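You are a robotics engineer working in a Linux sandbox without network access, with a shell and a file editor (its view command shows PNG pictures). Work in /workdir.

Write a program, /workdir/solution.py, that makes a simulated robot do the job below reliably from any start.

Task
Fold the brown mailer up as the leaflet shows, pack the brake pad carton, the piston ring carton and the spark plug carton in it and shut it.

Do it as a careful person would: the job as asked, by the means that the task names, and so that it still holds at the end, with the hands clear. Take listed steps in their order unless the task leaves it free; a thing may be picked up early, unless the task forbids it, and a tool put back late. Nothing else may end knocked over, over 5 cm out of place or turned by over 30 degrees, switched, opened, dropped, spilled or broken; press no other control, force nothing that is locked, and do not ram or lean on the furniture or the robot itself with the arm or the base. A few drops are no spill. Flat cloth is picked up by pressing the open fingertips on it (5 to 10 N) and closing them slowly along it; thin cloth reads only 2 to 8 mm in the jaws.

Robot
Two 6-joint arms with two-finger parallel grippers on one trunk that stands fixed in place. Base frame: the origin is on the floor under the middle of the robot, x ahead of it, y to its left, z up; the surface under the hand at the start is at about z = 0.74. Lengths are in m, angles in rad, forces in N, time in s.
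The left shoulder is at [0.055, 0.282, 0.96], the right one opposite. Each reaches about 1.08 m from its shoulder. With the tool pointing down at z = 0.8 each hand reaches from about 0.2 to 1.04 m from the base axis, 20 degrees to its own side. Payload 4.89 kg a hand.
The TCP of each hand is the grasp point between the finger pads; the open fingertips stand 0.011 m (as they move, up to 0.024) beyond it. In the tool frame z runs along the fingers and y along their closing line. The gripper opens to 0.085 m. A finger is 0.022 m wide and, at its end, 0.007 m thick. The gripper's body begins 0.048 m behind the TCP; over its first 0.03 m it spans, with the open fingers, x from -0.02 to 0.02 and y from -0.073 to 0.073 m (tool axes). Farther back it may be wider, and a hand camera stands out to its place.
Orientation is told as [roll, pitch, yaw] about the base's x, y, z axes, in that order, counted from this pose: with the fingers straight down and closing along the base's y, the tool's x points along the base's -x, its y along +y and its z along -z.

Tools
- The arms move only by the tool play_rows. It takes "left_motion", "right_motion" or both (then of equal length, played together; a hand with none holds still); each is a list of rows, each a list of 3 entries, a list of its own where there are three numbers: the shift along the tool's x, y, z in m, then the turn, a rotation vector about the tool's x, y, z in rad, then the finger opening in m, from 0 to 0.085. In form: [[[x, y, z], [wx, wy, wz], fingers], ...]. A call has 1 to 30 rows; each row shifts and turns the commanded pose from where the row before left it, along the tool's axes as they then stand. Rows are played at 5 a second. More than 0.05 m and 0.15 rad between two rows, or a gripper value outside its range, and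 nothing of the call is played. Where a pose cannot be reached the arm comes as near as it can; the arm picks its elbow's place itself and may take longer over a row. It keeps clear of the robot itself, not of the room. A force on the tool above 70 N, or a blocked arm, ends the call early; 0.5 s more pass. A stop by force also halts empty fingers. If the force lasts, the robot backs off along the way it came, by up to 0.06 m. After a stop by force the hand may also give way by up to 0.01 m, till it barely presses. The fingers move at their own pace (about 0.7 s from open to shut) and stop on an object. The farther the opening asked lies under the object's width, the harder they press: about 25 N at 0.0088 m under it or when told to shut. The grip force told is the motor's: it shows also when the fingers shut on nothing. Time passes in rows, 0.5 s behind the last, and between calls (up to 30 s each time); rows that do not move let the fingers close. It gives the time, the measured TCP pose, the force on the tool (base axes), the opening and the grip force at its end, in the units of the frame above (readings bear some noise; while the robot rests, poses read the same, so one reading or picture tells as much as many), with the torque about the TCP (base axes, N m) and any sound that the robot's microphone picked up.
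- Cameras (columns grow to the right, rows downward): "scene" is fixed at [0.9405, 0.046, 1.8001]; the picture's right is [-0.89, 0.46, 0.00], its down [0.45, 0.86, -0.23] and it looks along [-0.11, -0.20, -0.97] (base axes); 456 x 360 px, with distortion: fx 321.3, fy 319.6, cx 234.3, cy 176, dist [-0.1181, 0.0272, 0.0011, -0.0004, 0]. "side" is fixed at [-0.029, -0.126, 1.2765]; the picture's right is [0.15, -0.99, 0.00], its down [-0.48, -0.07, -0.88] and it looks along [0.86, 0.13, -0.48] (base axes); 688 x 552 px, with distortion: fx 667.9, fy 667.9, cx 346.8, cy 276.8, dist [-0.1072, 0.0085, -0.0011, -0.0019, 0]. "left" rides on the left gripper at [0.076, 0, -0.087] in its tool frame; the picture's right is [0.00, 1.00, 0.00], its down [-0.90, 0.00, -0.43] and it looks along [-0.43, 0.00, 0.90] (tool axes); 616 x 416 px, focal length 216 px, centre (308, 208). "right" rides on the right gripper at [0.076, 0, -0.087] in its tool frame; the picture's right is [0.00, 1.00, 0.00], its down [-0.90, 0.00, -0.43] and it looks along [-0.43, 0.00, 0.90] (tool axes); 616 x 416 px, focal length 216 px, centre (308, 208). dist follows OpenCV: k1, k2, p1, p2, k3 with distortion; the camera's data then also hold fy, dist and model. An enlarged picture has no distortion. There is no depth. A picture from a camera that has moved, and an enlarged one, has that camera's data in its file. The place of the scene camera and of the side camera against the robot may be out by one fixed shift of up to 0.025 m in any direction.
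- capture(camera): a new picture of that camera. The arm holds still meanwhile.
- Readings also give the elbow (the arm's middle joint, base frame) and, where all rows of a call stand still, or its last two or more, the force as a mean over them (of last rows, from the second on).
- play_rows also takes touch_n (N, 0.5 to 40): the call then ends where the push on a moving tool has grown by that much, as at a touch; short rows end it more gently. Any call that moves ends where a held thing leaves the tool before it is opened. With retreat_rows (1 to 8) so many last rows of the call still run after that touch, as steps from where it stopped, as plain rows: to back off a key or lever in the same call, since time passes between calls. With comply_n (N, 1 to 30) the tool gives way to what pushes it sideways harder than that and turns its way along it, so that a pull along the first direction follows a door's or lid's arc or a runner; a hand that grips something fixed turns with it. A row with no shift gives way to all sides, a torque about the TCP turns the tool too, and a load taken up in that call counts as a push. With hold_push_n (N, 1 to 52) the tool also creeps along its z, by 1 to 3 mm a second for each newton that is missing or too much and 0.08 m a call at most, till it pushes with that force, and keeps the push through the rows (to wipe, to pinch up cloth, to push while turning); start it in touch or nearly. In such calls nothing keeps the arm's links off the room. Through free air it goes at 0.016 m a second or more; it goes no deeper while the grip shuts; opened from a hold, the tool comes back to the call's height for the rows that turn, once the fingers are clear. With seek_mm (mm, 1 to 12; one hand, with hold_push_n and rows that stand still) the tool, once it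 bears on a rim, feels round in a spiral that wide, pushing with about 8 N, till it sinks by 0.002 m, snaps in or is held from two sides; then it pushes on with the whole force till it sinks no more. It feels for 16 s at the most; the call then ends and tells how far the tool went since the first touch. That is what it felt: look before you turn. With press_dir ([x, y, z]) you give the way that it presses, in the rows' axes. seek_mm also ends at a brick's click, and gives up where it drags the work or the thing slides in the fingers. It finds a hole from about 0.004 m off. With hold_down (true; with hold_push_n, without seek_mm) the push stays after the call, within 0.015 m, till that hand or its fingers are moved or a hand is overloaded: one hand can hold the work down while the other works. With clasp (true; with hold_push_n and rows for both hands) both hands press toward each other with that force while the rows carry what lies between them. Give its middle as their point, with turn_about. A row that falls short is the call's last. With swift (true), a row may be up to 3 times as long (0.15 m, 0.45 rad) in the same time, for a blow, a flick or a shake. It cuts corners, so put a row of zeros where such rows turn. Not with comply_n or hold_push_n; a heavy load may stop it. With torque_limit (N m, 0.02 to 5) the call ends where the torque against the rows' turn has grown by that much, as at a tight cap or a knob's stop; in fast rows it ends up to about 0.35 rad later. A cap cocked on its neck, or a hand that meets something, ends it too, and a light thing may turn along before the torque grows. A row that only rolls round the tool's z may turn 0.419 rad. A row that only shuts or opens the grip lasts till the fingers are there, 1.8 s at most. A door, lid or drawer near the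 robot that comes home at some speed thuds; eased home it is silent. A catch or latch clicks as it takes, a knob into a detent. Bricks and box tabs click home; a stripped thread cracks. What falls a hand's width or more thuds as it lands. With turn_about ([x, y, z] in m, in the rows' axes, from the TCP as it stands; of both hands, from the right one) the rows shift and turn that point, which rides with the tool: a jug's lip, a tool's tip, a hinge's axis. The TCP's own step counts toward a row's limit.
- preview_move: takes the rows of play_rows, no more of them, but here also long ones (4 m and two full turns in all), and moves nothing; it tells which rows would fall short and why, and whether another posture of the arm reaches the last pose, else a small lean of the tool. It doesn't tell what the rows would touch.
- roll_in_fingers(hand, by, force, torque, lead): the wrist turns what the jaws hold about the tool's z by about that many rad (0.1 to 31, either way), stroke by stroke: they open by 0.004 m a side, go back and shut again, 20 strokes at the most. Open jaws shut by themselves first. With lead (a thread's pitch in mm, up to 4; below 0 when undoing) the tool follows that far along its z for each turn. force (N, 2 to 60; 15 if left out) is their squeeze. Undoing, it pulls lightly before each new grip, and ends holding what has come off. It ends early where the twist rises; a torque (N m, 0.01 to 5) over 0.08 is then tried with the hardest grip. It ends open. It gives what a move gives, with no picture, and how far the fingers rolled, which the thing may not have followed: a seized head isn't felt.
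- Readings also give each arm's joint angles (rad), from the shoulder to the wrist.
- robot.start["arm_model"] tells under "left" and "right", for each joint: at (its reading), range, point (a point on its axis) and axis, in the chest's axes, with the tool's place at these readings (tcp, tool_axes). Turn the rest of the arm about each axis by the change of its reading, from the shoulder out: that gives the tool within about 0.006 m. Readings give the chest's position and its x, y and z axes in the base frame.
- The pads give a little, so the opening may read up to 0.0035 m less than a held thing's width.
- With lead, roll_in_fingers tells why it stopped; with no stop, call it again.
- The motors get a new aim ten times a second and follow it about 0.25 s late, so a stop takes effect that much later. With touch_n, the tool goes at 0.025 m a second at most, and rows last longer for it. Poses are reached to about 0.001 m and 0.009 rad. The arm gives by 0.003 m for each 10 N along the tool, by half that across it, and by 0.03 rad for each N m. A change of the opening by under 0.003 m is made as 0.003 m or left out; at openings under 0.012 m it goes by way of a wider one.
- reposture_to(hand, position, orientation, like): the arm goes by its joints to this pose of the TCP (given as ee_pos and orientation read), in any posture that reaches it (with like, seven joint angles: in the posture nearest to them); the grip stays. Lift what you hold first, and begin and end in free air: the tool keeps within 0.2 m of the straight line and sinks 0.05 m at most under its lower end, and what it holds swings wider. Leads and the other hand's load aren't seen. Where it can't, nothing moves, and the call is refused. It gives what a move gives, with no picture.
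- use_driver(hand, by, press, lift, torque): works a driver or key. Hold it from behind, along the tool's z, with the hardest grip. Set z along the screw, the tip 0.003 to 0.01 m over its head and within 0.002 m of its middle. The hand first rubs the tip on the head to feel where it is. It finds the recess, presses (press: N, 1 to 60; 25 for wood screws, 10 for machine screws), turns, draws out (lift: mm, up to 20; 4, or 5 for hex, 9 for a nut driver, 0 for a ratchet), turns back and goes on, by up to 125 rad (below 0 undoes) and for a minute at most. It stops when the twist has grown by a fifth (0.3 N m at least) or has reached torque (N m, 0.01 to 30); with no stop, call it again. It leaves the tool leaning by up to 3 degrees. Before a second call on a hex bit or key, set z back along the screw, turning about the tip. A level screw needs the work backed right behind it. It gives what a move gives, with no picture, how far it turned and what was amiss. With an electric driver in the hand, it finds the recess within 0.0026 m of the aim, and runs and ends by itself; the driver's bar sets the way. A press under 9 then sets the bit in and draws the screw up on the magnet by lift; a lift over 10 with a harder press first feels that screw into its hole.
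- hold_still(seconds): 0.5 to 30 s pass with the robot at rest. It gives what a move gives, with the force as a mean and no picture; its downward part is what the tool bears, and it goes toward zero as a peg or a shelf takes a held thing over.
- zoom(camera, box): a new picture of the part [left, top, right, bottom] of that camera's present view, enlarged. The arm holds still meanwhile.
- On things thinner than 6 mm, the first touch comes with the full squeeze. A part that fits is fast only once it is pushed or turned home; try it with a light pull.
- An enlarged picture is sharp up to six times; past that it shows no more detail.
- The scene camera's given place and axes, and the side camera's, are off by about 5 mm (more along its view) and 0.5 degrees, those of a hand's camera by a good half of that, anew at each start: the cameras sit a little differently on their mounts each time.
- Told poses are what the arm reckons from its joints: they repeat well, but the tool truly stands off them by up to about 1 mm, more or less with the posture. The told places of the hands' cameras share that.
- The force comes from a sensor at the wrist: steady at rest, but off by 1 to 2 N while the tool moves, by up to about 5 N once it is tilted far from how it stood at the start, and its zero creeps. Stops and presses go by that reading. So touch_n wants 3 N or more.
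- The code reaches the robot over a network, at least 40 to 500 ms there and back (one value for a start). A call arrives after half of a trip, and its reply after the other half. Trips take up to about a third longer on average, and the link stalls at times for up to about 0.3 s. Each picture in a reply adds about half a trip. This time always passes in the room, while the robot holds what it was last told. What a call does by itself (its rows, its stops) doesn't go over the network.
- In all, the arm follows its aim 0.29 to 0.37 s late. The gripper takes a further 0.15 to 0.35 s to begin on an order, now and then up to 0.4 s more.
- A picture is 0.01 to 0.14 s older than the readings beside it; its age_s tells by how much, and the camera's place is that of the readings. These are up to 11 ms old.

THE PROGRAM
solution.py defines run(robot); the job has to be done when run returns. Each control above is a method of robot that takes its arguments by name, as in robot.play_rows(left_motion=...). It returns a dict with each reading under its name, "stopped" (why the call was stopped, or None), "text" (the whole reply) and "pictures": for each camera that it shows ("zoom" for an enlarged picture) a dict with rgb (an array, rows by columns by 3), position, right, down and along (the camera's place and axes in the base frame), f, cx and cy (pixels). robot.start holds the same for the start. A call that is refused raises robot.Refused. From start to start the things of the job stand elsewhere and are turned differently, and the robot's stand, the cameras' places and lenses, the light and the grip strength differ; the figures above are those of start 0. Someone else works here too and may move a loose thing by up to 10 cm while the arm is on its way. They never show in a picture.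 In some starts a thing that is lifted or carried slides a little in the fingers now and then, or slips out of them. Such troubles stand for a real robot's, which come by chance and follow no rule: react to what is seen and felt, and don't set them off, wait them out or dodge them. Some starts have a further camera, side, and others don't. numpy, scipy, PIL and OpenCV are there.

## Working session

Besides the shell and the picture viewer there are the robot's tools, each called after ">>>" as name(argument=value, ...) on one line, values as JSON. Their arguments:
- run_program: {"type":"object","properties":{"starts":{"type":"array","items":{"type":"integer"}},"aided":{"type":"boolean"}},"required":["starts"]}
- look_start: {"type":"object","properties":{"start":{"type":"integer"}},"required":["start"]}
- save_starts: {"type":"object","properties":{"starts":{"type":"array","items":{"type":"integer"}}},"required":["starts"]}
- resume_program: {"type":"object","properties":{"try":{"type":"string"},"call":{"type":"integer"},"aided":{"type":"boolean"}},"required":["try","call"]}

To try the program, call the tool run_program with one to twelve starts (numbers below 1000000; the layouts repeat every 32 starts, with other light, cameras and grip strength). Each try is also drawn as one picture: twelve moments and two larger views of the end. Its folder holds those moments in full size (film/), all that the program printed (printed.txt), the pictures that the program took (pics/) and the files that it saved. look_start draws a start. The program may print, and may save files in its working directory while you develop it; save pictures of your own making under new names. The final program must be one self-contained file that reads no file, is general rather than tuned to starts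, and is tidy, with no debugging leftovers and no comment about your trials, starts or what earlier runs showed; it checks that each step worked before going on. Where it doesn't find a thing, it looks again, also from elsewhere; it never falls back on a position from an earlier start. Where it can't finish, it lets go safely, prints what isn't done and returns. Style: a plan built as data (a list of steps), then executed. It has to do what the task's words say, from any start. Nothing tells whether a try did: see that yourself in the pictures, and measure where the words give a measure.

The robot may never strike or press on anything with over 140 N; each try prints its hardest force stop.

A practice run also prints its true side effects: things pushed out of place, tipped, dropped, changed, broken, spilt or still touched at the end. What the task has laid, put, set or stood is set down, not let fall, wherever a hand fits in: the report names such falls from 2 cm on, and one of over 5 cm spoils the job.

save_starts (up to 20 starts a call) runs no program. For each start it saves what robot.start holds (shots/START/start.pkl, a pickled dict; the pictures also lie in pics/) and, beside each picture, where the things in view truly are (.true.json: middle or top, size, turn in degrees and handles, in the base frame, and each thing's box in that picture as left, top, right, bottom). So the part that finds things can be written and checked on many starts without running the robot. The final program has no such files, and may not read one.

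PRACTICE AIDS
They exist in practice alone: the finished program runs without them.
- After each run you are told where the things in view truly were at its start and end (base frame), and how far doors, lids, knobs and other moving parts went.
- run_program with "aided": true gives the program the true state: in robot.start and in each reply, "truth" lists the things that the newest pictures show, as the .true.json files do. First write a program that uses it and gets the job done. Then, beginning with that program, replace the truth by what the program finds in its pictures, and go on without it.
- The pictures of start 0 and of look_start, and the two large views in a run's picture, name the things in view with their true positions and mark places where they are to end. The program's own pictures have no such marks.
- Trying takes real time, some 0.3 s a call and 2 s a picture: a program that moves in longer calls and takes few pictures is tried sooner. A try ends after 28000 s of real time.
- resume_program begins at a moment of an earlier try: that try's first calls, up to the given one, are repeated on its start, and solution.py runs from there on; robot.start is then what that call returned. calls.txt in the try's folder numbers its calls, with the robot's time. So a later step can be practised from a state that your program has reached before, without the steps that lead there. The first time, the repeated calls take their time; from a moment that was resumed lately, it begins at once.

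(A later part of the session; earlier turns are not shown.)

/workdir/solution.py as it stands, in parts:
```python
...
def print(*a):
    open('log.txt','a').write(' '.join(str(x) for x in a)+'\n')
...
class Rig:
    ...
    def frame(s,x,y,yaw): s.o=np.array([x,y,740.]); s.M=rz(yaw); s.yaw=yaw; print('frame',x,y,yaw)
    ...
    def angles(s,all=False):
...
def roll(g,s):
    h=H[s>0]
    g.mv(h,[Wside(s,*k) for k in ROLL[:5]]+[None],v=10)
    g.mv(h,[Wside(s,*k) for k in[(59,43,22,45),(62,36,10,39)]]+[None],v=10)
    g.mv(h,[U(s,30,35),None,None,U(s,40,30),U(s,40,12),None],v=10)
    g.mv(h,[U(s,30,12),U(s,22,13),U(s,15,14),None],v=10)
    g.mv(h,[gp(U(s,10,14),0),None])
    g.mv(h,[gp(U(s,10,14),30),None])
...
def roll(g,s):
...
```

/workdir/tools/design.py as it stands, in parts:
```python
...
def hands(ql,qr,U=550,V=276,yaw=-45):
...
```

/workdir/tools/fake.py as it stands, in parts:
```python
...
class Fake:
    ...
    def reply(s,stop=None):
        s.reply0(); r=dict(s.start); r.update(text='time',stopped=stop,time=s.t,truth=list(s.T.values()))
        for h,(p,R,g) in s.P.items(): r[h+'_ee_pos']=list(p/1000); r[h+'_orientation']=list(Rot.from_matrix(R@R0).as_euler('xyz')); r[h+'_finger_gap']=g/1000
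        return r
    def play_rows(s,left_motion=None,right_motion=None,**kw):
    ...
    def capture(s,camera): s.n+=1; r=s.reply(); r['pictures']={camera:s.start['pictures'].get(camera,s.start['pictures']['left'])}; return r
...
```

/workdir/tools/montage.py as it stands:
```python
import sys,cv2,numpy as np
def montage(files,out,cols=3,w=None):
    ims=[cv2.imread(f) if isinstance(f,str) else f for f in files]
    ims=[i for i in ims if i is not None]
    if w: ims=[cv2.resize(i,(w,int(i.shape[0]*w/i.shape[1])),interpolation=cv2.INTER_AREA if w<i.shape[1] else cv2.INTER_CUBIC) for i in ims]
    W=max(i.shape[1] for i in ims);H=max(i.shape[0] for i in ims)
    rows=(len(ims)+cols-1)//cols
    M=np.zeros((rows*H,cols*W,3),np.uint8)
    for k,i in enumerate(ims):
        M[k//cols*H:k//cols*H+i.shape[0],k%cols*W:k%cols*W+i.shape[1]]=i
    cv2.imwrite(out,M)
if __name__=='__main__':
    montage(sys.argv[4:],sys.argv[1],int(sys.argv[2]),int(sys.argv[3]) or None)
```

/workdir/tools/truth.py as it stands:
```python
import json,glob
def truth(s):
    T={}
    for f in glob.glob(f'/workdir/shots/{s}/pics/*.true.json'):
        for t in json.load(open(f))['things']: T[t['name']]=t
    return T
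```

View /workdir/tmp/m.png

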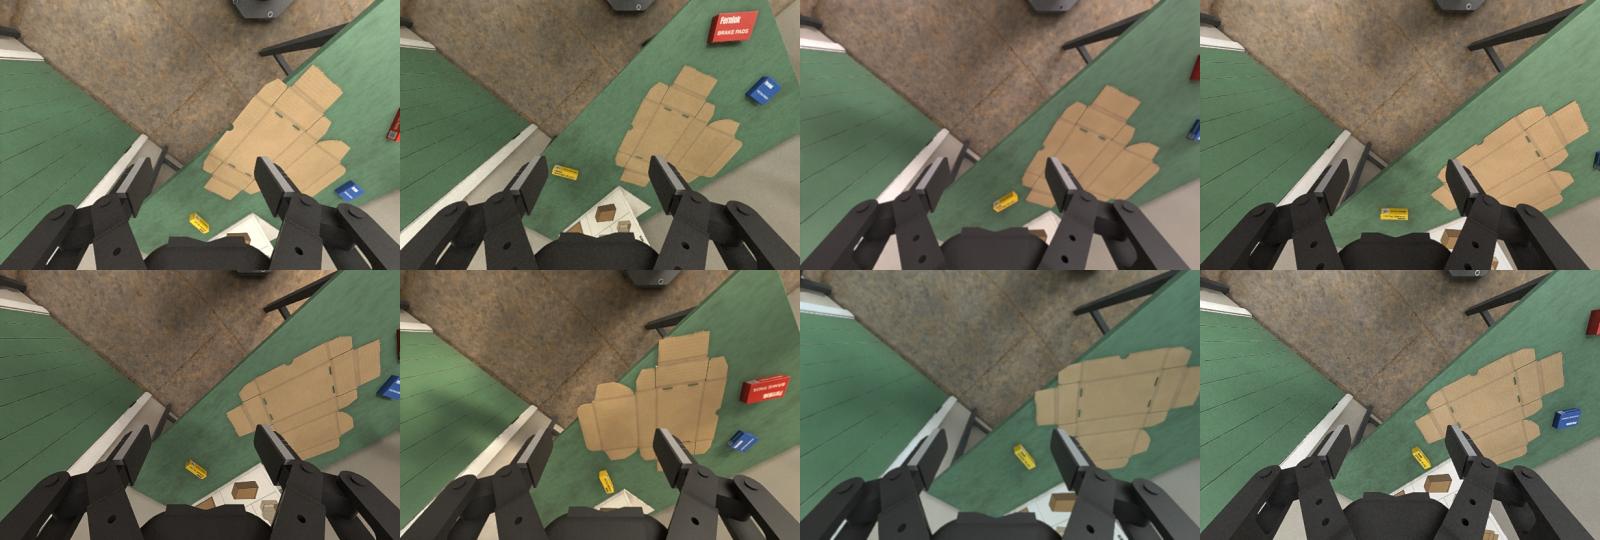

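```bash
cd /workdir && mkdir -p src && cat > src/a_core.py <<'E'
"""Folds a flat card mailer into a box, packs three cartons in it and shuts it.

Lengths are in mm and angles in degrees.

A *spot* is a place and turn in the plane: (x, y, yaw).
The table frame has x along the table's front edge, y across the table and z = 0 on its top.
The mailer frame has its origin under the middle of the mailer's floor and y toward the lid.
A hand *pose* is (x, y, z, azimuth, lean x, lean y, gap): the point between the fingertips,
the side that the hand's camera is on, the hand's lean from upright and the finger opening.
"""
from collections import namedtuple
from itertools import product
import re

import cv2
import numpy as np
from scipy.ndimage import uniform_filter1d
from scipy.optimize import least_squares
from scipy.spatial.distance import cdist
from scipy.spatial.transform import Rotation

LEFT, RIGHT = -1, 1
HANDS = {LEFT: "left", RIGHT: "right"}


class Trouble(Exception):
    """A step did not go as it should."""


class Slipped(Trouble):
    """A carton has left the fingers."""


# --------------------------------------------------------------------------- geometry

def sin(angle):
    return np.sin(np.radians(angle))


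def cos(angle):
    return np.cos(np.radians(angle))


def wrap(angle):
    return (angle + 180) % 360 - 180


def heading(vector):
    return np.degrees(np.arctan2(vector[1], vector[0]))


def rotation(vector):
    return Rotation.from_rotvec(np.radians(vector)).as_matrix()


def place(spot, points):
    """Points given in a spot's frame, in the frame around it."""
    points = np.array(points, float)
    c, s = cos(spot[2]), sin(spot[2])
    points[..., :2] = points[..., :2] @ np.array([[c, s], [-s, c]]) + spot[:2]
    return points


def compose(outer, inner):
    return np.r_[place(outer, inner[:2]), wrap(outer[2] + inner[2])]


def inverse(spot):
    return compose((0, 0, -spot[2]), (-spot[0], -spot[1], 0))


def blend(rows, key):
    """Interpolates a table's other columns at a value of its first one."""
    keys, *columns = np.array(rows, float).T
    return [np.interp(key, keys, column) for column in columns]


def tool_axes(pose):
    return rotation([-pose[5], pose[4], 0]) @ rotation([0, 0, pose[3]]) @ np.diag([1, -1, -1])


def attitude(axes):
    """The azimuth and lean of a hand with these tool axes."""
    back = -axes[:, 2]
    level = max(np.hypot(*back[:2]), 1e-9)
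    lean = back[:2] / level * heading([back[2], level])
    return np.r_[heading(rotation([lean[1], -lean[0], 0]) @ axes[:, 0]), lean]


def hand_pose(point, azimuth, lean=(0, 0), gap=0, part=(0, 0, 0)):
    """The pose that puts a part of the fingertips (given in tool axes) on a point."""
    pose = np.r_[point, azimuth, lean, gap].astype(float)
    pose[:3] -= tool_axes(pose) @ part
    return pose


def pushing(point, direction, azimuth, lean):
    """The pose whose shut fingertips just reach a point when they move in a direction."""
    pose = hand_pose(point, azimuth, lean)
    extent = np.abs(direction @ tool_axes(pose)) @ [11, 6.5, 0]
    return shifted(pose, *(-extent * direction))


def shifted(pose, x=0, y=0, z=0):
    return pose + [x, y, z, 0, 0, 0, 0]


def at_height(pose, z):
    return shifted(pose, z=z - pose[2])


def with_gap(pose, gap):
    return np.r_[pose[:6], gap]


def turned(pose, vector, centre):
    turn = rotation(vector)
    return np.r_[centre + turn @ (pose[:3] - centre), attitude(turn @ tool_axes(pose)), pose[6]]


def place_pose(spot, pose):
    return np.r_[place(spot, pose[:3]), pose[3] + spot[2], place((0, 0, spot[2]), pose[4:6]), pose[6]]


# --------------------------------------------------------------------------- the things

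Panel = namedtuple("Panel", "parent hinge axis outline")
Carton = namedtuple("Carton", "name colour length width height")

BRAKE = Carton("brake pad carton", "red", 84, 52, 22)
PISTON = Carton("piston ring carton", "blue", 56, 56, 18)
SPARK = Carton("spark plug carton", "yellow", 88, 24, 24)
CARTONS = (PISTON, SPARK, BRAKE)
HALF_CARD = 1.5


def cut_panels():
    """The mailer's panels as they lie in the flat blank, parents first."""
    def whole(half):
        return half + [(-x, y) for x, y in half[::-1]]

    panels = {
        "floor": Panel(None, (0, 0), (1, 0), whole([(98.3, -59), (98.3, 59)])),
        "front": Panel("floor", (0, -59), (-1, 0), whole([(95, -59), (95, -113)])),
        "back": Panel("floor", (0, 59), (1, 0), whole([(95, 59), (95, 112)])),
        "lid": Panel("back", (0, 112), (1, 0), whole([(87, 112), (87, 226.4)])),
        "tuck": Panel("lid", (0, 226.4), (1, 0),
                      whole([(81.5, 226.4), (81.5, 255), (75.6, 269.1), (61.5, 275)])),
    }
    ear = np.array([(95, 62.5), (146, 63), (150, 67), (150, 95), (124, 109.5), (95, 111.5)])
    wing = [(87, 114), (100, 118), (112, 130), (122, 146), (131, 163), (131, 205.5), (87, 221)]
    for side, name in HANDS.items():
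        for part, parent, outline in (
            ("front ear", "front", ear * (1, -1)),
            ("back ear", "back", ear),
            ("wall", "floor", [(98.3, -61), (151.3, -61), (151.3, 61), (98.3, 61)]),
            ("rim", f"{name} wall", [(151.3, -57), (158.1, -57), (158.1, 57), (151.3, 57)]),
            ("lining", f"{name} rim", [(158.1, -57), (210, -54), (210, 54), (158.1, 57)]),
            ("wing", "lid", wing),
        ):
            outline = np.array(outline) * (side, 1)
            panels[f"{name} {part}"] = Panel(parent, outline[0], (0, -side), outline)
    return panels


PANELS = cut_panels()


def slab(outline, half):
    """The two faces of a flat piece, as an array of face, corner and coordinate."""
    return np.array([np.c_[outline, np.full(len(outline), z)] for z in (-half, half)])


def mailer_shape(folds):
    """The mailer's slabs with its creases bent by the given angles."""
    frames = {None: (np.eye(3), np.array([0, 0, HALF_CARD]))}
    slabs = []
    for name, panel in PANELS.items():
        axes, origin = frames[panel.parent]
        if folds.get(name):
            bend, hinge = rotation(folds[name] * np.r_[panel.axis, 0]), np.r_[panel.hinge, 0]
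            axes, origin = axes @ bend, origin + axes @ (hinge - bend @ hinge)
        frames[name] = axes, origin
        slabs.append(slab(panel.outline, HALF_CARD) @ axes.T + origin)
    return slabs


def carton_shape(carton):
    outline = np.array([(1, 1), (-1, 1), (-1, -1), (1, -1)]) * (carton.length, carton.width) / 2
    return [slab(outline, carton.height / 2) + (0, 0, carton.height / 2)]


# --------------------------------------------------------------------------- the hands

ARM_BASE = {side: np.array([60, -420 * side, 960]) for side in HANDS}


def tip_offset(gap):
    """How far the fingertips stand beyond the TCP."""
    return np.interp(gap, [0, 20, 30, 40, 50, 60, 70, 80, 85], [24.3, 23.7, 22.9, 21.7, 20.1, 18.1, 15.7, 12.7, 11])


class Hands:
    """Moves the hands through poses that are given in the frame of a spot on the table."""

    def __init__(self, robot):
        self.robot, self.reply = robot, robot.start
        self.table, self.table_height = np.zeros(3), 740.0
        self.frame = np.zeros(3)
        self.squeeze = dict.fromkeys(HANDS, 0)
        self.opening = {side: min(85, self.gap(side)) for side in HANDS}
        self.aim = {side: self.tcp(side) for side in HANDS}

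    def gap(self, side):
        return self.reply[f"{HANDS[side]}_finger_gap"] * 1000

    def force(self, side):
        return np.array(self.reply[f"{HANDS[side]}_contact_force"])

    def tcp(self, side):
        turn = Rotation.from_euler("xyz", self.reply[f"{HANDS[side]}_orientation"])
        return np.array(self.reply[f"{HANDS[side]}_ee_pos"]) * 1000, turn.as_matrix() @ np.diag([-1, 1, -1])

    def to_base(self, pose, frame):
        return shifted(place_pose(compose(self.table, frame), pose), z=self.table_height)

    def base_pose(self, side, measured=False):
        point, axes = self.tcp(side) if measured else self.aim[side]
        gap = self.gap(side) if measured else self.opening[side]
        return np.r_[point + axes[:, 2] * tip_offset(gap), attitude(axes), gap]

    def pose(self, side, measured=False):
        pose = shifted(self.base_pose(side, measured), z=-self.table_height)
        return place_pose(inverse(compose(self.table, self.frame)), pose)

    @staticmethod
    def unwound(side, pose):
        """A base-frame pose with its azimuth counted the way that the last joint can turn."""
        middle = heading(pose[:3] - 266 * tool_axes(pose)[:, 2] - ARM_BASE[side]) + 180
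        return np.r_[pose[:3], middle + wrap(pose[3] - middle), pose[4:]]

    def waypoints(self, paths, step):
        """Cuts paths into steps of one row each. None in a path is a short pause."""
        here = {side: self.unwound(side, self.base_pose(side)) for side in paths}
        steps = []
        for leg in range(max(map(len, paths.values()))):
            there, count = dict(here), 1
            for side, path in paths.items():
                if leg < len(path) and path[leg] is not None:
                    there[side] = self.unwound(side, self.to_base(path[leg], self.frame))
                change = there[side] - here[side]
                turn = max(Rotation.from_matrix(tool_axes(pose).T @ tool_axes(pose + change / 1000)).magnitude()
                           for pose in np.linspace(here[side], there[side], 3)) * 1000
                way = np.linalg.norm(change[:3])
                tcp_way = way + 25 * turn + abs(tip_offset(there[side][6]) - tip_offset(here[side][6]))
                count = max(count, int(np.ceil(max(way / step, turn / 0.145, tcp_way / 49.5) - 1e-6)))
            steps += [{side: (here[side] + (there[side] - here[side]) * k / count, there[side][6]) for side in paths}
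                      for k in range(1, count + 1)]
            here = there
        return steps

    def row(self, side, pose, gap):
        """The row that takes a hand's aim to a base-frame pose."""
        point, axes = self.aim[side]
        shift = axes.T @ (pose[:3] - tool_axes(pose)[:, 2] * tip_offset(pose[6]) - point)
        turn = Rotation.from_matrix(axes.T @ tool_axes(pose)).as_rotvec()
        shift /= max(1, np.linalg.norm(shift) / 49.9)
        turn /= max(1, np.linalg.norm(turn) / 0.1499)
        self.aim[side] = point + axes @ shift, axes @ rotation(np.degrees(turn))
        self.opening[side] = gap
        return [list(shift / 1000), list(turn), max(0.0, gap - self.squeeze[side]) / 1000]

    def move_both(self, paths, step=42, **options):
        """Plays paths, `step` mm a row at most. Tells whether a touch ended them."""
        steps = self.waypoints(paths, step)
        while steps:
            rows = {f"{HANDS[side]}_motion": [self.row(side, *each[side]) for each in steps[:30]] for side in paths}
            self.reply = self.robot.play_rows(**rows, **options)
            text, played = self.reply["text"], 30
            if self.reply["stopped"] or "hold_push_n" in options or "out of reach" in text:
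                self.aim.update({side: self.tcp(side) for side in paths})
            if "out of reach" in text:
                raise Trouble("a pose is out of reach")
            if self.reply["stopped"]:
                if "left the tool" in text:
                    if any(self.squeeze[side] for side in paths):
                        raise Slipped("a carton slipped from the fingers")
                    row = re.search(r"row (\d+)", text)
                    played = max(1, int(row.group(1)) - 1) if row else 30
                elif "touch_n" in options and "passed its limit" not in text:
                    return True
                else:
                    raise Trouble(f"the arm was stopped ({self.reply['stopped']})")
            steps = steps[played:]
        return False

    def move(self, side, *path, **options):
        return self.move_both({side: path}, **options)

    def hold_down(self, side, force):
        """Presses straight down and keeps pressing while the other hand works."""
        down = self.aim[side][1].T @ [0, 0, -1]
        self.move(side, *[None] * 6, hold_push_n=force, hold_down=True, press_dir=list(down))

    def ease_off(self, side):
        """Ends a hold_down."""
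        self.move(side, shifted(self.pose(side), z=20), None, step=10)
        self.aim[side] = self.tcp(side)


E
cat > src/b_vision.py <<'E'
# --------------------------------------------------------------------------- seeing

# Ranges of log(red / green) and log(blue / green), counted from the table's green.
COLOURS = {
    "card": ((0.28, 0.70), (-0.38, 0.08)),
    "red": ((0.70, 3.00), (-0.15, 0.60)),
    "blue": ((-2.00, 0.12), (0.45, 3.00)),
    "yellow": ((0.25, 0.70), (-3.00, -0.50)),
    "grey": ((0.14, 0.38), (0.10, 0.36)),
}
MOUNT_PLAY = np.array([3, 3, 3, 0.006, 0.006, 0.006])

Match = namedtuple("Match", "spot folds support")


class View:
    """A picture, with its camera's place in the table frame."""

    def __init__(self, picture, hands, mount):
        self.picture, self.hands, self.mount = picture, hands, mount
        self.axes = np.array([picture[name] for name in ("right", "down", "along")]).T
        level = np.log(cv2.GaussianBlur(np.asarray(picture["rgb"], np.float32), (0, 0), 0.7) + 2)
        tint = level[..., ::2] - level[..., 1:2]
        green = (tint < -0.09).all(axis=2)
        if green.sum() < 200:
            green[:] = True
        self.tint = tint - np.median(tint[green], axis=0)
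        self.light = level[..., 1] - np.median(level[green][:, 1])
        self.table = np.clip((0.3 - np.linalg.norm(self.tint, axis=2)) / 0.17, 0, 1)

    def colour(self, name):
        low, high = np.array(COLOURS[name]).T
        return ((self.tint > low) & (self.tint < high)).all(axis=2).astype(np.float32)

    def ahead(self, points):
        """Table-frame points in the camera's frame."""
        points = place(self.hands.table, points) + (0, 0, self.hands.table_height)
        points = (points - np.array(self.picture["position"]) * 1000) @ self.axes
        return points + self.mount[:3] + np.cross(self.mount[3:], points)

    def project(self, points):
        lens, points = self.picture, self.ahead(points)
        rays = points[..., :2] / np.maximum(points[..., 2:], 10)
        if lens.get("dist") is not None:
            spread = np.minimum((rays ** 2).sum(axis=-1, keepdims=True), 1.5)
            rays *= 1 + lens["dist"][0] * spread + lens["dist"][1] * spread ** 2
        return rays * (lens["f"], lens.get("fy", lens["f"])) + (lens["cx"] - 0.5, lens["cy"] - 0.5)

    def silhouette(self, slabs):
        mask = np.zeros(self.table.shape, np.uint8)
        for piece in slabs:
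            corners = np.round(self.project(piece.reshape(-1, 3)) * 8).astype(np.int32)
            cv2.fillConvexPoly(mask, cv2.convexHull(corners), 1, shift=3)
        return mask


def sample(image, pixels):
    return cv2.remap(image.astype(np.float32), pixels.astype(np.float32), None, cv2.INTER_LINEAR)


def grid(xs, ys, z=0):
    return np.dstack(np.meshgrid(xs, ys, [z])).astype(float)


def largest_patch(mask):
    count, labels, stats, _ = cv2.connectedComponentsWithStats(mask.astype(np.uint8))
    return labels == 1 + np.argmax(stats[1:, 4]) if count > 1 else mask.astype(bool)


def outline_points(view, slabs):
    """Points on a shape's outline in a view, as weights of its corners, with outward normals."""
    corners = np.concatenate([piece.reshape(-1, 3) for piece in slabs])
    rows, first = [], 0
    for piece in slabs:
        count = piece.shape[1]
        middle = view.project(piece).mean(axis=(0, 1))
        for a in range(count):
            b = (a + 1) % count
            cuts = int(np.linalg.norm(piece[0, a] - piece[0, b]) / 4)
            rows += [(first + a, first + b, count, (k + 0.5) / cuts, *middle) for k in range(cuts)]
        first += 2 * count
    rows = np.array(rows)
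    (a, b, other), share, index = rows[:, :3].T.astype(int), rows[:, 3], np.arange(len(rows))
    weights = np.zeros((2, len(rows), len(corners)))
    for face in (0, 1):
        weights[face, index, a + face * other] = 1 - share
        weights[face, index, b + face * other] = share
    pixels = view.project(weights @ corners)
    along = view.project(weights[0] @ corners + (corners[b] - corners[a]) / 100) - pixels[0]
    normals = along[:, ::-1] * (1, -1) / (np.linalg.norm(along, axis=1, keepdims=True) + 1e-9)
    normals *= np.sign(((pixels.mean(axis=0) - rows[:, 4:]) * normals).sum(axis=1, keepdims=True))
    outer = (pixels * normals).sum(axis=2).argmax(axis=0)
    beside = pixels[outer, index, None] + normals[:, None] * np.array([[2.0], [4.0]])
    free = (sample(1 - view.silhouette(slabs), beside) > 0.9).all(axis=1)
    return weights[outer, index][free], normals[free]


def find_edges(view, colour, slabs, reach):
    """Where the thing's colour meets the table, within `reach` pixels of a shape's outline."""
    weights, normals = outline_points(view, slabs)
    pixels = view.project(weights @ np.concatenate([piece.reshape(-1, 3) for piece in slabs]))
    if not len(pixels):
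        return weights, normals, pixels
    offsets = np.arange(-reach - 4, reach + 4.1, 0.5)
    lines = pixels[:, None] + normals[:, None] * offsets[:, None]
    table = sample(view.table, lines)
    inside = uniform_filter1d(sample(colour, lines), 7, axis=1)[:, 4:-12]
    outside = uniform_filter1d(table, 7, axis=1)[:, 12:-4]
    offsets, index = offsets[8:-8], np.arange(len(pixels))
    best = (inside * outside - 0.2 * np.abs(offsets) / reach).argmax(axis=1)
    balance = uniform_filter1d(table, 11, axis=1)[:, 8:-8][index, best]
    edges = pixels + normals * (offsets[best] + 5.5 * (0.5 - balance))[:, None]
    clear = (inside * outside)[index, best] > 0.45
    return weights[clear], normals[clear], edges[clear]


def match(views, colour, shape, spot, folds=None, loose=(), reaches=(12, 6, 3, 3), calibrate=False):
    """Fits a shape's spot, its loose creases and, if asked, the cameras' mounts to the views."""
    folds = folds or {}
    colours = [view.colour(colour) for view in views]
    mounts = list({id(view.mount): view.mount for view in views}.values()) if calibrate else []
    expected = np.r_[spot, [folds.get(name, 0) for name in loose], np.zeros(6 * len(mounts)), 0]
    play = np.r_[100, 100, 100, np.full(len(loose), 4), np.tile(MOUNT_PLAY / 3, len(mounts)), 0.1]

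    def model(scaled):
        values = expected + scaled * play
        for mount, correction in zip(mounts, values[3 + len(loose):-1].reshape(-1, 6)):
            mount[:] = correction
        bent = {**folds, **dict(zip(loose, values[3:]))}
        return [place(values[:3], piece) for piece in shape(bent)], values, bent

    def misses(scaled, edges):
        slabs, values, _ = model(scaled)
        corners = np.concatenate([piece.reshape(-1, 3) for piece in slabs])
        return np.concatenate([((view.project(weights @ corners) - pixels) * normals).sum(axis=1) + values[-1]
                               for view, (weights, normals, pixels) in zip(views, edges)])

    def costs(scaled, edges, scale):
        miss = misses(scaled, edges)
        return np.r_[np.sign(miss) * scale * np.sqrt(np.log1p((miss / scale) ** 2)), scaled]

    scaled = np.zeros(len(play))
    for reach in reaches:
        slabs = model(scaled)[0]
        edges = [find_edges(view, image, slabs, reach) for view, image in zip(views, colours)]
        scaled = least_squares(costs, scaled, args=(edges, reach / 3), method="lm", ftol=1e-3).x
    support = int((np.abs(misses(scaled, edges)) < 1).sum())
    _, values, bent = model(scaled)
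    return Match(np.r_[values[:2], wrap(values[2])], bent, support)


def find_table(views):
    """The front left corner of the table as a spot, and the table's extent from it."""
    cells = place(inverse(views[0].hands.table), grid(np.arange(0, 1250, 5), np.arange(-1250, 1250, 5)))
    pixels = [view.project(cells) for view in views]
    green = sum(sample(view.table, at) > 0.8 for view, at in zip(views, pixels))
    brown = sum(sample(view.colour("card"), at) > 0.5 for view, at in zip(views, pixels))
    near = np.linalg.norm(place(views[0].hands.table, cells), axis=2) < 1250
    top = cv2.morphologyEx(((green > brown) & near).astype(np.uint8), cv2.MORPH_OPEN, np.ones((3, 3)))
    points = cells[largest_patch(top)][:, :2]
    if len(points) < 4000:
        raise Trouble("the table is not in sight")
    hull = cv2.approxPolyDP(cv2.convexHull(points.astype(np.float32)), 15, True)[:, 0]
    robot = inverse(views[0].hands.table)[:2]
    sides = [(np.linalg.norm(b - a), np.r_[a, heading(b - a)]) for a, b in zip(hull, np.roll(hull, -1, axis=0))]
    _, front = max((side for side in sides if place(inverse(side[1]), robot)[1] < 0), key=lambda side: side[0])
    low, high = np.percentile(place(inverse(front), points), [0.3, 99.7], axis=0)
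    return compose(front, np.r_[low, 0]), high - low


def find_front_edge(views, length):
    """The table's front edge as a spot, from views that look down on it from over the table."""
    xs, ys = np.arange(40, length - 150, 8), np.arange(-40, 40)
    points = []
    for view in views:
        green = sample(view.table, view.project(grid(xs, ys)))
        bright = sample(view.light > -0.9, view.project(grid(xs, ys)))
        for x, column, lit in zip(xs, green.T, bright.T):
            first = np.argmax(column > 0.5)
            if 5 < first < 70 and lit[first - 5] and column[first + 3:first + 9].min() > 0.7:
                points.append((x, ys[first] - 0.5))
    if len(points) < 25:
        raise Trouble("the table's edge is not in sight")
    dx, dy, x, y = cv2.fitLine(np.float32(points), cv2.DIST_L1, 0, 0.01, 0.001).ravel()
    return np.array([0, y - x * dy / dx, np.degrees(np.arctan(dy / dx))])


def find_patch(views, images, size, z=0):
    """The points of the largest patch on the table that the images mark and no view shows as bare."""
    cells = grid(np.arange(0, size[0], 4), np.arange(5, size[1], 4), z)
    pixels = [view.project(cells) for view in views]
    marked = sum(sample(image, at) > 0.5 for image, at in zip(images, pixels))
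    bare = sum(sample(view.table, at) > 0.8 for view, at in zip(views, pixels))
    mask = cv2.morphologyEx(((marked > 0) & (bare == 0)).astype(np.uint8), cv2.MORPH_CLOSE, np.ones((3, 3)))
    return cells[largest_patch(cv2.morphologyEx(mask, cv2.MORPH_OPEN, np.ones((3, 3))))][:, :2]


def find_blank(views, size):
    """The spot of the flat mailer, wherever it lies."""
    points = find_patch(views, [view.colour("card") for view in views], size)
    if len(points) < 2000:
        raise Trouble("the mailer is not in sight")
    seen = points[::len(points) // 300]
    body = np.array([point for point in product(range(-210, 211, 14), range(-110, 276, 14)) if any(
        cv2.pointPolygonTest(np.float32(panel.outline), point, False) >= 0 for panel in PANELS.values())])
    guesses = [compose(np.r_[points.mean(axis=0), yaw], np.r_[-body.mean(axis=0), 0]) for yaw in range(0, 360, 12)]
    for spot, _ in product(guesses, range(12)):
        laid = place(spot, body)
        spot[:2] += 3 * (seen - laid[cdist(seen, laid).argmin(axis=1)]).mean(axis=0)
    guesses.sort(key=lambda spot: cdist(seen, place(spot, body)).min(axis=1).mean())
    return max((match(views, "card", mailer_shape, spot) for spot in guesses[:5]), key=lambda fit: fit.support).spot


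def find_carton(views, size, carton):
    """The spot of a carton on the table, or None."""
    points = find_patch(views, [view.colour(carton.colour) for view in views], size, carton.height / 2)
    if len(points) * 16 < 0.3 * carton.length * carton.width:
        return None
    middle, _, yaw = cv2.minAreaRect(points.astype(np.float32))
    fit = max((match(views, carton.colour, lambda _: carton_shape(carton), np.r_[middle, yaw + turn])
               for turn in (0, 45, 90, 135)), key=lambda fit: fit.support)
    return fit.spot if fit.support >= 15 else None


def find_leaflet(views, size):
    """The left end, right end and front of the leaflet's stand."""
    points = find_patch(views, [view.colour("grey") * (view.light > 0.15) for view in views], size - (0, 30))
    if len(points) < 500:
        return np.array([size[0], size[0], size[1]])
    low, high = np.percentile(points, [0.5, 99.5], axis=0)
    return np.array([low[0], high[0], low[1]])


E
cat > dev/t1.py <<'E'
import pickle
def run(robot):
    H=Hands(robot); mounts={n:np.zeros(6) for n in('left','right','scene','side')}
    V=[View(p,H,mounts[n]) for n,p in robot.start['pictures'].items()]
    H.table,size=find_table(V); out=[]
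    def snap():
        for n in('left','right'): out.append((n,robot.capture(camera=n)['pictures'][n]))
    def cam(x,y,z,az,lean): return hand_pose((x,y,z),az,lean,0,(76,0,-111))
    H.move_both({LEFT:[cam(230,70,440,90,(0,-33))],RIGHT:[cam(600,50,420,90,(0,-33))]}); snap()
    s=find_blank([View(p,H,mounts[n]) for n,p in out],size); c=place(s,(0,50))
    H.move_both({LEFT:[cam(c[0]-200,min(c[1],300),300,180,(-10,0))],RIGHT:[cam(min(c[0]+130,620),max(c[1]-170,20),300,-60,(0,0))]}); snap()
    pickle.dump(out,open('views.pkl','wb'))
E
cat src/a_core.py src/b_vision.py dev/t1.py > solution.py
cat > tools/t_table.py <<'E'
import sys,pickle,time,types; sys.path[:0]=['/workdir','/workdir/tools']
from solution import *
from truth import truth
np.set_printoptions(precision=1,suppress=True,linewidth=200)
for i in range(32):
    d=pickle.load(open(f'shots/{i}/start.pkl','rb')); H=Hands(types.SimpleNamespace(start=d)); t=time.time()
    V=[View(p,H,np.zeros(6)) for n,p in d['pictures'].items()]
    s,size=find_table(V); print(i,len(V),place((0,0,45),s[:2]),round(s[2],1),size,np.round(d['chest position'],3).tolist() if 'chest position' in d else '',round(time.time()-t,2))
print([k for k in d if k!='pictures'])
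E
python3 tools/t_table.py
```

```text
0 4 [-42.4 461.4] -75.1 [1386.2  787.8] [-0.0, -0.0, 0.96] 0.17
1 4 [ -4.5 406.1] -76.1 [1391.4  815.8] [0.0, -0.0, 0.96] 0.15
2 4 [130.8 279.3] -45.0 [1060.7  572.8] [0.0, 0.0, 0.96] 0.13
3 4 [197.4 282.8] -45.4 [997.6 566.9] [0.0, -0.0, 0.96] 0.13
4 4 [612.6 426.1] -104.6 [931.9 489.4] [0.0, -0.0, 0.96] 0.15
5 4 [-46.5 406.4] -72.9 [1359.6  795. ] [-0.0, -0.0, 0.96] 0.15
6 4 [177.6 234. ] -44.4 [1025.4  560.2] [0.0, -0.0, 0.96] 0.15
7 4 [261.2 190.8] -40.8 [947.1 607.7] [0.0, -0.0, 0.96] 0.15
8 4 [171.5 294.7] -45.5 [1016.3  571.4] [-0.0, -0.0, 0.96] 0.14
9 4 [-71.4 449.3] -78.9 [1491.   850.2] [0.0, -0.0, 0.96] 0.15
10 4 [134.9 207. ] -46.5 [1075.7  556.6] [-0.0, 0.0, 0.96] 0.14
11 4 [187.6  72.5] -37.9 [1041.5  654.2] [0.0, 0.0, 0.96] 0.14
12 4 [162.3 259.1] -42.1 [1027.4  573.5] [-0.0, -0.0, 0.96] 0.15
13 4 [122.  269.8] -43.9 [1070.8  562. ] [-0.0, -0.0, 0.96] 0.14
14 4 [145.  289.9] -45.0 [1046.5  551.5] [-0.0, -0.0, 0.96] 0.14
15 4 [156.5 287.1] -44.8 [1035.2  556.4] [0.0, 0.0, 0.96] 0.15
16 4 [-55.5 709.9] -108.1 [1561.1  968.4] [-0.0, -0.0, 0.96] 0.16
17 4 [130.5 290.3] -46.1 [1059.7  559.5] [-0.0, -0.0, 0.96] 0.15
18 4 [144.5 309.8] -47.0 [1041.   565.1] [0.0, -0.0, 0.96] 0.14
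19 4 [133.3 190.2] -44.6 [1076.6  559.6] [0.0, 0.0, 0.96] 0.14
20 4 [192.2 256.8] -47.1 [1015.2  561.1] [-0.0, -0.0, 0.96] 0.14
21 4 [ 37.5 442.3] -79.6 [1313.2  788.7] [0.0, 0.0, 0.96] 0.14
22 4 [1183.1   81.1] 167.4 [887.  582.2] [-0.0, 0.0, 0.96] 0.15
23 4 [232.9 833.4] -134.2 [562.3 955. ] [0.0, 0.0, 0.96] 0.15
24 4 [-66.8 569.2] -96.4 [1655.2  931.6] [-0.0, 0.0, 0.96] 0.14
25 4 [255.9 815. ] -136.5 [578.5 617. ] [0.0, -0.0, 0.96] 0.13
26 4 [239.5 204.8] -46.0 [971.9 562. ] [-0.0, -0.0, 0.96] 0.13
27 4 [234.  807.5] -134.6 [564.3 964.5] [-0.0, -0.0, 0.96] 0.13
28 4 [139.4 291.1] -44.8 [1048.8  567. ] [0.0, 0.0, 0.96] 0.13
29 4 [194.1 240.7] -46.0 [1014.8  560.6] [-0.0, 0.0, 0.96] 0.14
30 4 [752.2 664. ] -133.8 [812.7 479.5] [-0.0, -0.0, 0.96] 0.14
31 4 [138.8 180.7] -43.2 [1072.6  586. ] [-0.0, -0.0, 0.96] 0.14
['stopped', 'text', 'time', 'left_ee_pos', 'left_orientation', 'left_contact_force', 'left_ft_torque', 'left_finger_gap', 'left_finger_force', 'left_joint angles', 'left_elbow', 'right_ee_pos', 'right_orientation', 'right_contact_force', 'right_ft_torque', 'right_finger_gap', 'right_finger_force', 'right_joint angles', 'right_elbow', 'chest position', 'chest axes', 'arm_model']
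```

```bash
cd /workdir && python3 - <<'E'
s=open('src/b_vision.py').read()
a=s.index('def find_table'); b=s.index('def find_front_edge')
s=s[:a]+'''def find_table(views):
    """The table's front left corner, as a spot: where a top of its size covers the most green."""
    cell, count = 10, 181
    axis = np.arange(1 - count, count) * cell
    cells = grid(axis, axis)
    green = sum(sample(view.table, view.project(cells)) > 0.8 for view in views)
    green = np.float32([0, 0.5, 1])[np.minimum(green, 2)]
    options = []
    for yaw in np.arange(0, 360, 1.5):
        aligned = sample(green, place((0, 0, yaw), cells)[..., :2] / cell + count - 1)
        covered = cv2.blur(aligned, tuple(int(side) for side in TABLE // cell), anchor=(0, 0))[count:]
        row, column = np.unravel_index(covered.argmax(), covered.shape)
        options.append((covered.max(), compose((0, 0, yaw), (axis[column] - cell / 2, (row + 0.5) * cell, 0))))
    covered, spot = max(options, key=lambda option: option[0])
    if covered < 0.15:
        raise Trouble("the table is not in sight")
    return spot


'''+s[b:]
s=s.replace('(views, length)','(views)').replace('length - 150','TABLE[0] - 150').replace('(views, images, size, z=0)','(views, images, z=0, depth=TABLE[1])').replace('np.arange(0, size[0], 4), np.arange(5, size[1], 4)','np.arange(0, TABLE[0], 4), np.arange(5, depth, 4)')
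s=s.replace('(views, size)','(views)').replace('for view in views], size)','for view in views])').replace('(views, size, carton)','(views, carton)').replace('], size, carton.height','], carton.height').replace('size - (0, 30)','depth=TABLE[1] - 30').replace('np.array([size[0], size[0], size[1]])','TABLE[[0, 0, 1]]')
open('src/b_vision.py','w').write(s)
s=open('src/a_core.py').read().replace('HALF_CARD = 1.5\n','HALF_CARD = 1.5\nTABLE = np.array([1100, 550])\n'); open('src/a_core.py','w').write(s)
E
sed -i 's/H.table,size=find_table/H.table=find_table/; s/in out\],size)/in out])/' dev/t1.py; cat src/a_core.py src/b_vision.py dev/t1.py > solution.py
sed -i 's/s,size=find_table(V); print.*/s=find_table(V); print(i,place((0,0,45),s[:2]).round(),s[2],end=" | ")/; $d' tools/t_table.py; time python3 tools/t_table.py
```

```text
0 [143. 321.] -46.5 | 1 [195. 255.] -45.0 | 2 [123. 302.] -46.5 | 3 [193. 290.] -46.5 | 4 [141. 221.] -46.5 | 5 [155. 295.] -45.0 | 6 [165. 245.] -45.0 | 7 [534. 291.] -94.5 | 8 [1963.  147.] -91.5 | 9 [145. 285.] -45.0 | 10 [145. 195.] -45.0 | 11 [556. 197.] -93.0 | 12 [553. 461.] -102.0 | 13 [ 37. 334.] -66.0 | 14 [560. 261.] -94.5 | 15 [155. 285.] -45.0 | 16 [691. 532.] -120.0 | 17 [125. 285.] -45.0 | 18 [375. 325.] -90.0 | 19 [135. 195.] -45.0 | 20 [122. 324.] -61.5 | 21 [245. 265.] -45.0 | 22 [613. 254.] -99.0 | 23 [644. 236.] -97.5 | 24 [690. 479.] -123.0 | 25 [255. 235.] -45.0 | 26 [231. 209.] -46.5 | 27 [161. 350.] -67.5 | 28 [133. 302.] -46.5 | 29 [126. 343.] -67.5 | 30 [155. 355.] -45.0 | 31 [125. 195.] -45.0 | 
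real	0m25.027s
user	0m27.069s
sys	0m2.313s
```

```bash
cd /workdir && python3 - <<'E'
import sys,pickle,time,types; sys.path[:0]=['/workdir','/workdir/tools']
from solution import *
from montage import montage
ims=[]
for i in (7,8,14):
    d=pickle.load(open(f'shots/{i}/start.pkl','rb')); H=Hands(types.SimpleNamespace(start=d)); ax=np.arange(-1800,1801,10)
    for n,p in d['pictures'].items():
        v=View(p,H,np.zeros(6)); px=v.project(grid(ax,ax)); im=sample(p['rgb'][:,:,::-1],px); im[sample(v.table,px)>.8]=(0,255,0); ims.append(im.astype('u1'))
    print(list(d['pictures']))
montage(ims,'tmp/m.png',6,220)
E
```

```text
['scene', 'right', 'left', 'side']
['scene', 'right', 'left', 'side']
['scene', 'right', 'left', 'side']
```

View /workdir/tmp/m.png

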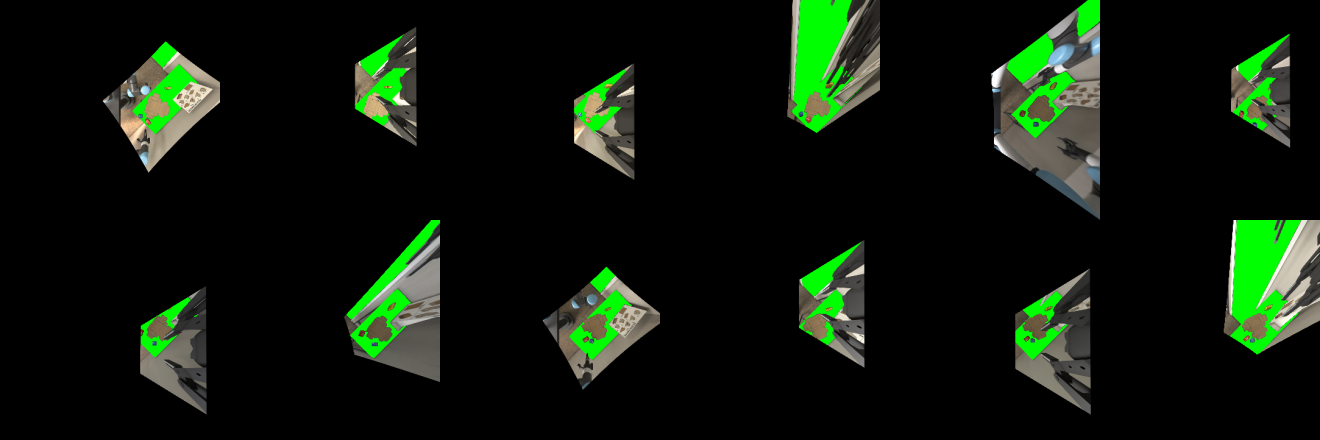

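```bash
cd /workdir && python3 - <<'E'
s=open('src/b_vision.py').read()
a=s.index('def find_table'); b=s.index('def find_front_edge')
s=s[:a]+'''def find_table(view):
    """The table's front left corner, as a spot: a green top of its size, with no green around it."""
    cell, count = 10, 181
    axis = np.arange(1 - count, count) * cell
    cells = grid(axis, axis)
    green = sample(view.table, view.project(cells))
    ahead = (np.linalg.norm(cells, axis=2) < 1100) & (cells[..., 1] > TABLE[1] / 2)
    options = []
    for yaw in np.arange(-180, 0, 1.5):
        aligned = sample(green, place((0, 0, yaw), cells)[..., :2] / cell + count - 1)
        top, wider = (cv2.boxFilter(aligned, -1, (TABLE // cell + rim).tolist(), normalize=False) for rim in (1, 11))
        score = (top - 4 * (wider - top)) * ahead
        middle = cells[np.unravel_index(score.argmax(), score.shape)]
        options.append((score.max(), compose((0, 0, yaw), middle - np.r_[TABLE / 2, 0])))
    score, spot = max(options, key=lambda option: option[0])
    if score * cell ** 2 < 0.1 * TABLE.prod():
        raise Trouble("the table is not in sight")
    return spot


'''+s[b:]
open('src/b_vision.py','w').write(s)
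E
sed -i 's/find_table(V)/find_table(V[0])/' dev/t1.py tools/t_table.py; cat src/a_core.py src/b_vision.py dev/t1.py > solution.py; time python3 tools/t_table.py
```

```text
0 [150. 315.] -45.0 | 1 [200. 265.] -45.0 | 2 [118. 322.] -46.5 | 3 [210. 295.] -45.0 | 4 [130. 215.] -45.0 | 5 [160. 305.] -45.0 | 6 [170. 245.] -45.0 | 7 [237. 279.] -46.5 | 8 [200. 315.] -45.0 | 9 [170. 295.] -45.0 | 10 [140. 205.] -45.0 | 11 [150. 185.] -45.0 | 12 [150. 305.] -45.0 | 13 [130. 285.] -45.0 | 14 [130. 295.] -45.0 | 15 [160. 295.] -45.0 | 16 [150. 295.] -45.0 | 17 [130. 295.] -45.0 | 18 [160. 305.] -45.0 | 19 [130. 205.] -45.0 | 20 [200. 265.] -45.0 | 21 [250. 275.] -45.0 | 22 [170. 195.] -45.0 | 23 [230. 285.] -45.0 | 24 [150. 245.] -45.0 | 25 [260. 235.] -45.0 | 26 [240. 215.] -45.0 | 27 [240. 255.] -45.0 | 28 [160. 315.] -45.0 | 29 [200. 245.] -45.0 | 30 [150. 365.] -45.0 | 31 [130. 205.] -45.0 | 
real	0m14.429s
user	0m15.710s
sys	0m1.008s
```

```bash
cd /workdir && for i in 2 6 7 21 25 30; do ALL=1 python3 tools/fake.py $i; done
```

```text
#1 t4 move_both:279 reach 237 q7 134 hands 217 V 644 table 259
#4 t10 move_both:279 reach 175 q7 127 hands 135 V 677 table 205
calls 6 time 10
#1 t4 move_both:279 reach 172 q7 124 hands 197 V 740 table 259
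#4 t10 move_both:279 reach 142 q7 117 hands 120 V 585 table 205
calls 6 time 10
#1 t4 move_both:279 reach 123 q7 124 hands 198 V 676 table 240
#4 t10 move_both:279 reach 127 q7 117 hands 135 V 667 table 205
calls 6 time 10
#1 t4 move_both:279 reach 109 q7 123 hands 195 V 742 table 252
#4 t10 move_both:279 reach 113 q7 115 hands 121 V 610 table 205
calls 6 time 10
#1 t4 move_both:279 reach 91 q7 119 hands 188 V 701 table 259
#4 t10 move_both:279 reach 94 q7 112 hands 135 V 634 table 205
calls 6 time 10
#1 t4 move_both:279 reach 206 q7 135 hands 219 V 699 table 259
#4 t10 move_both:279 reach 92 q7 127 hands 127 V 702 table 205
calls 6 time 10
```

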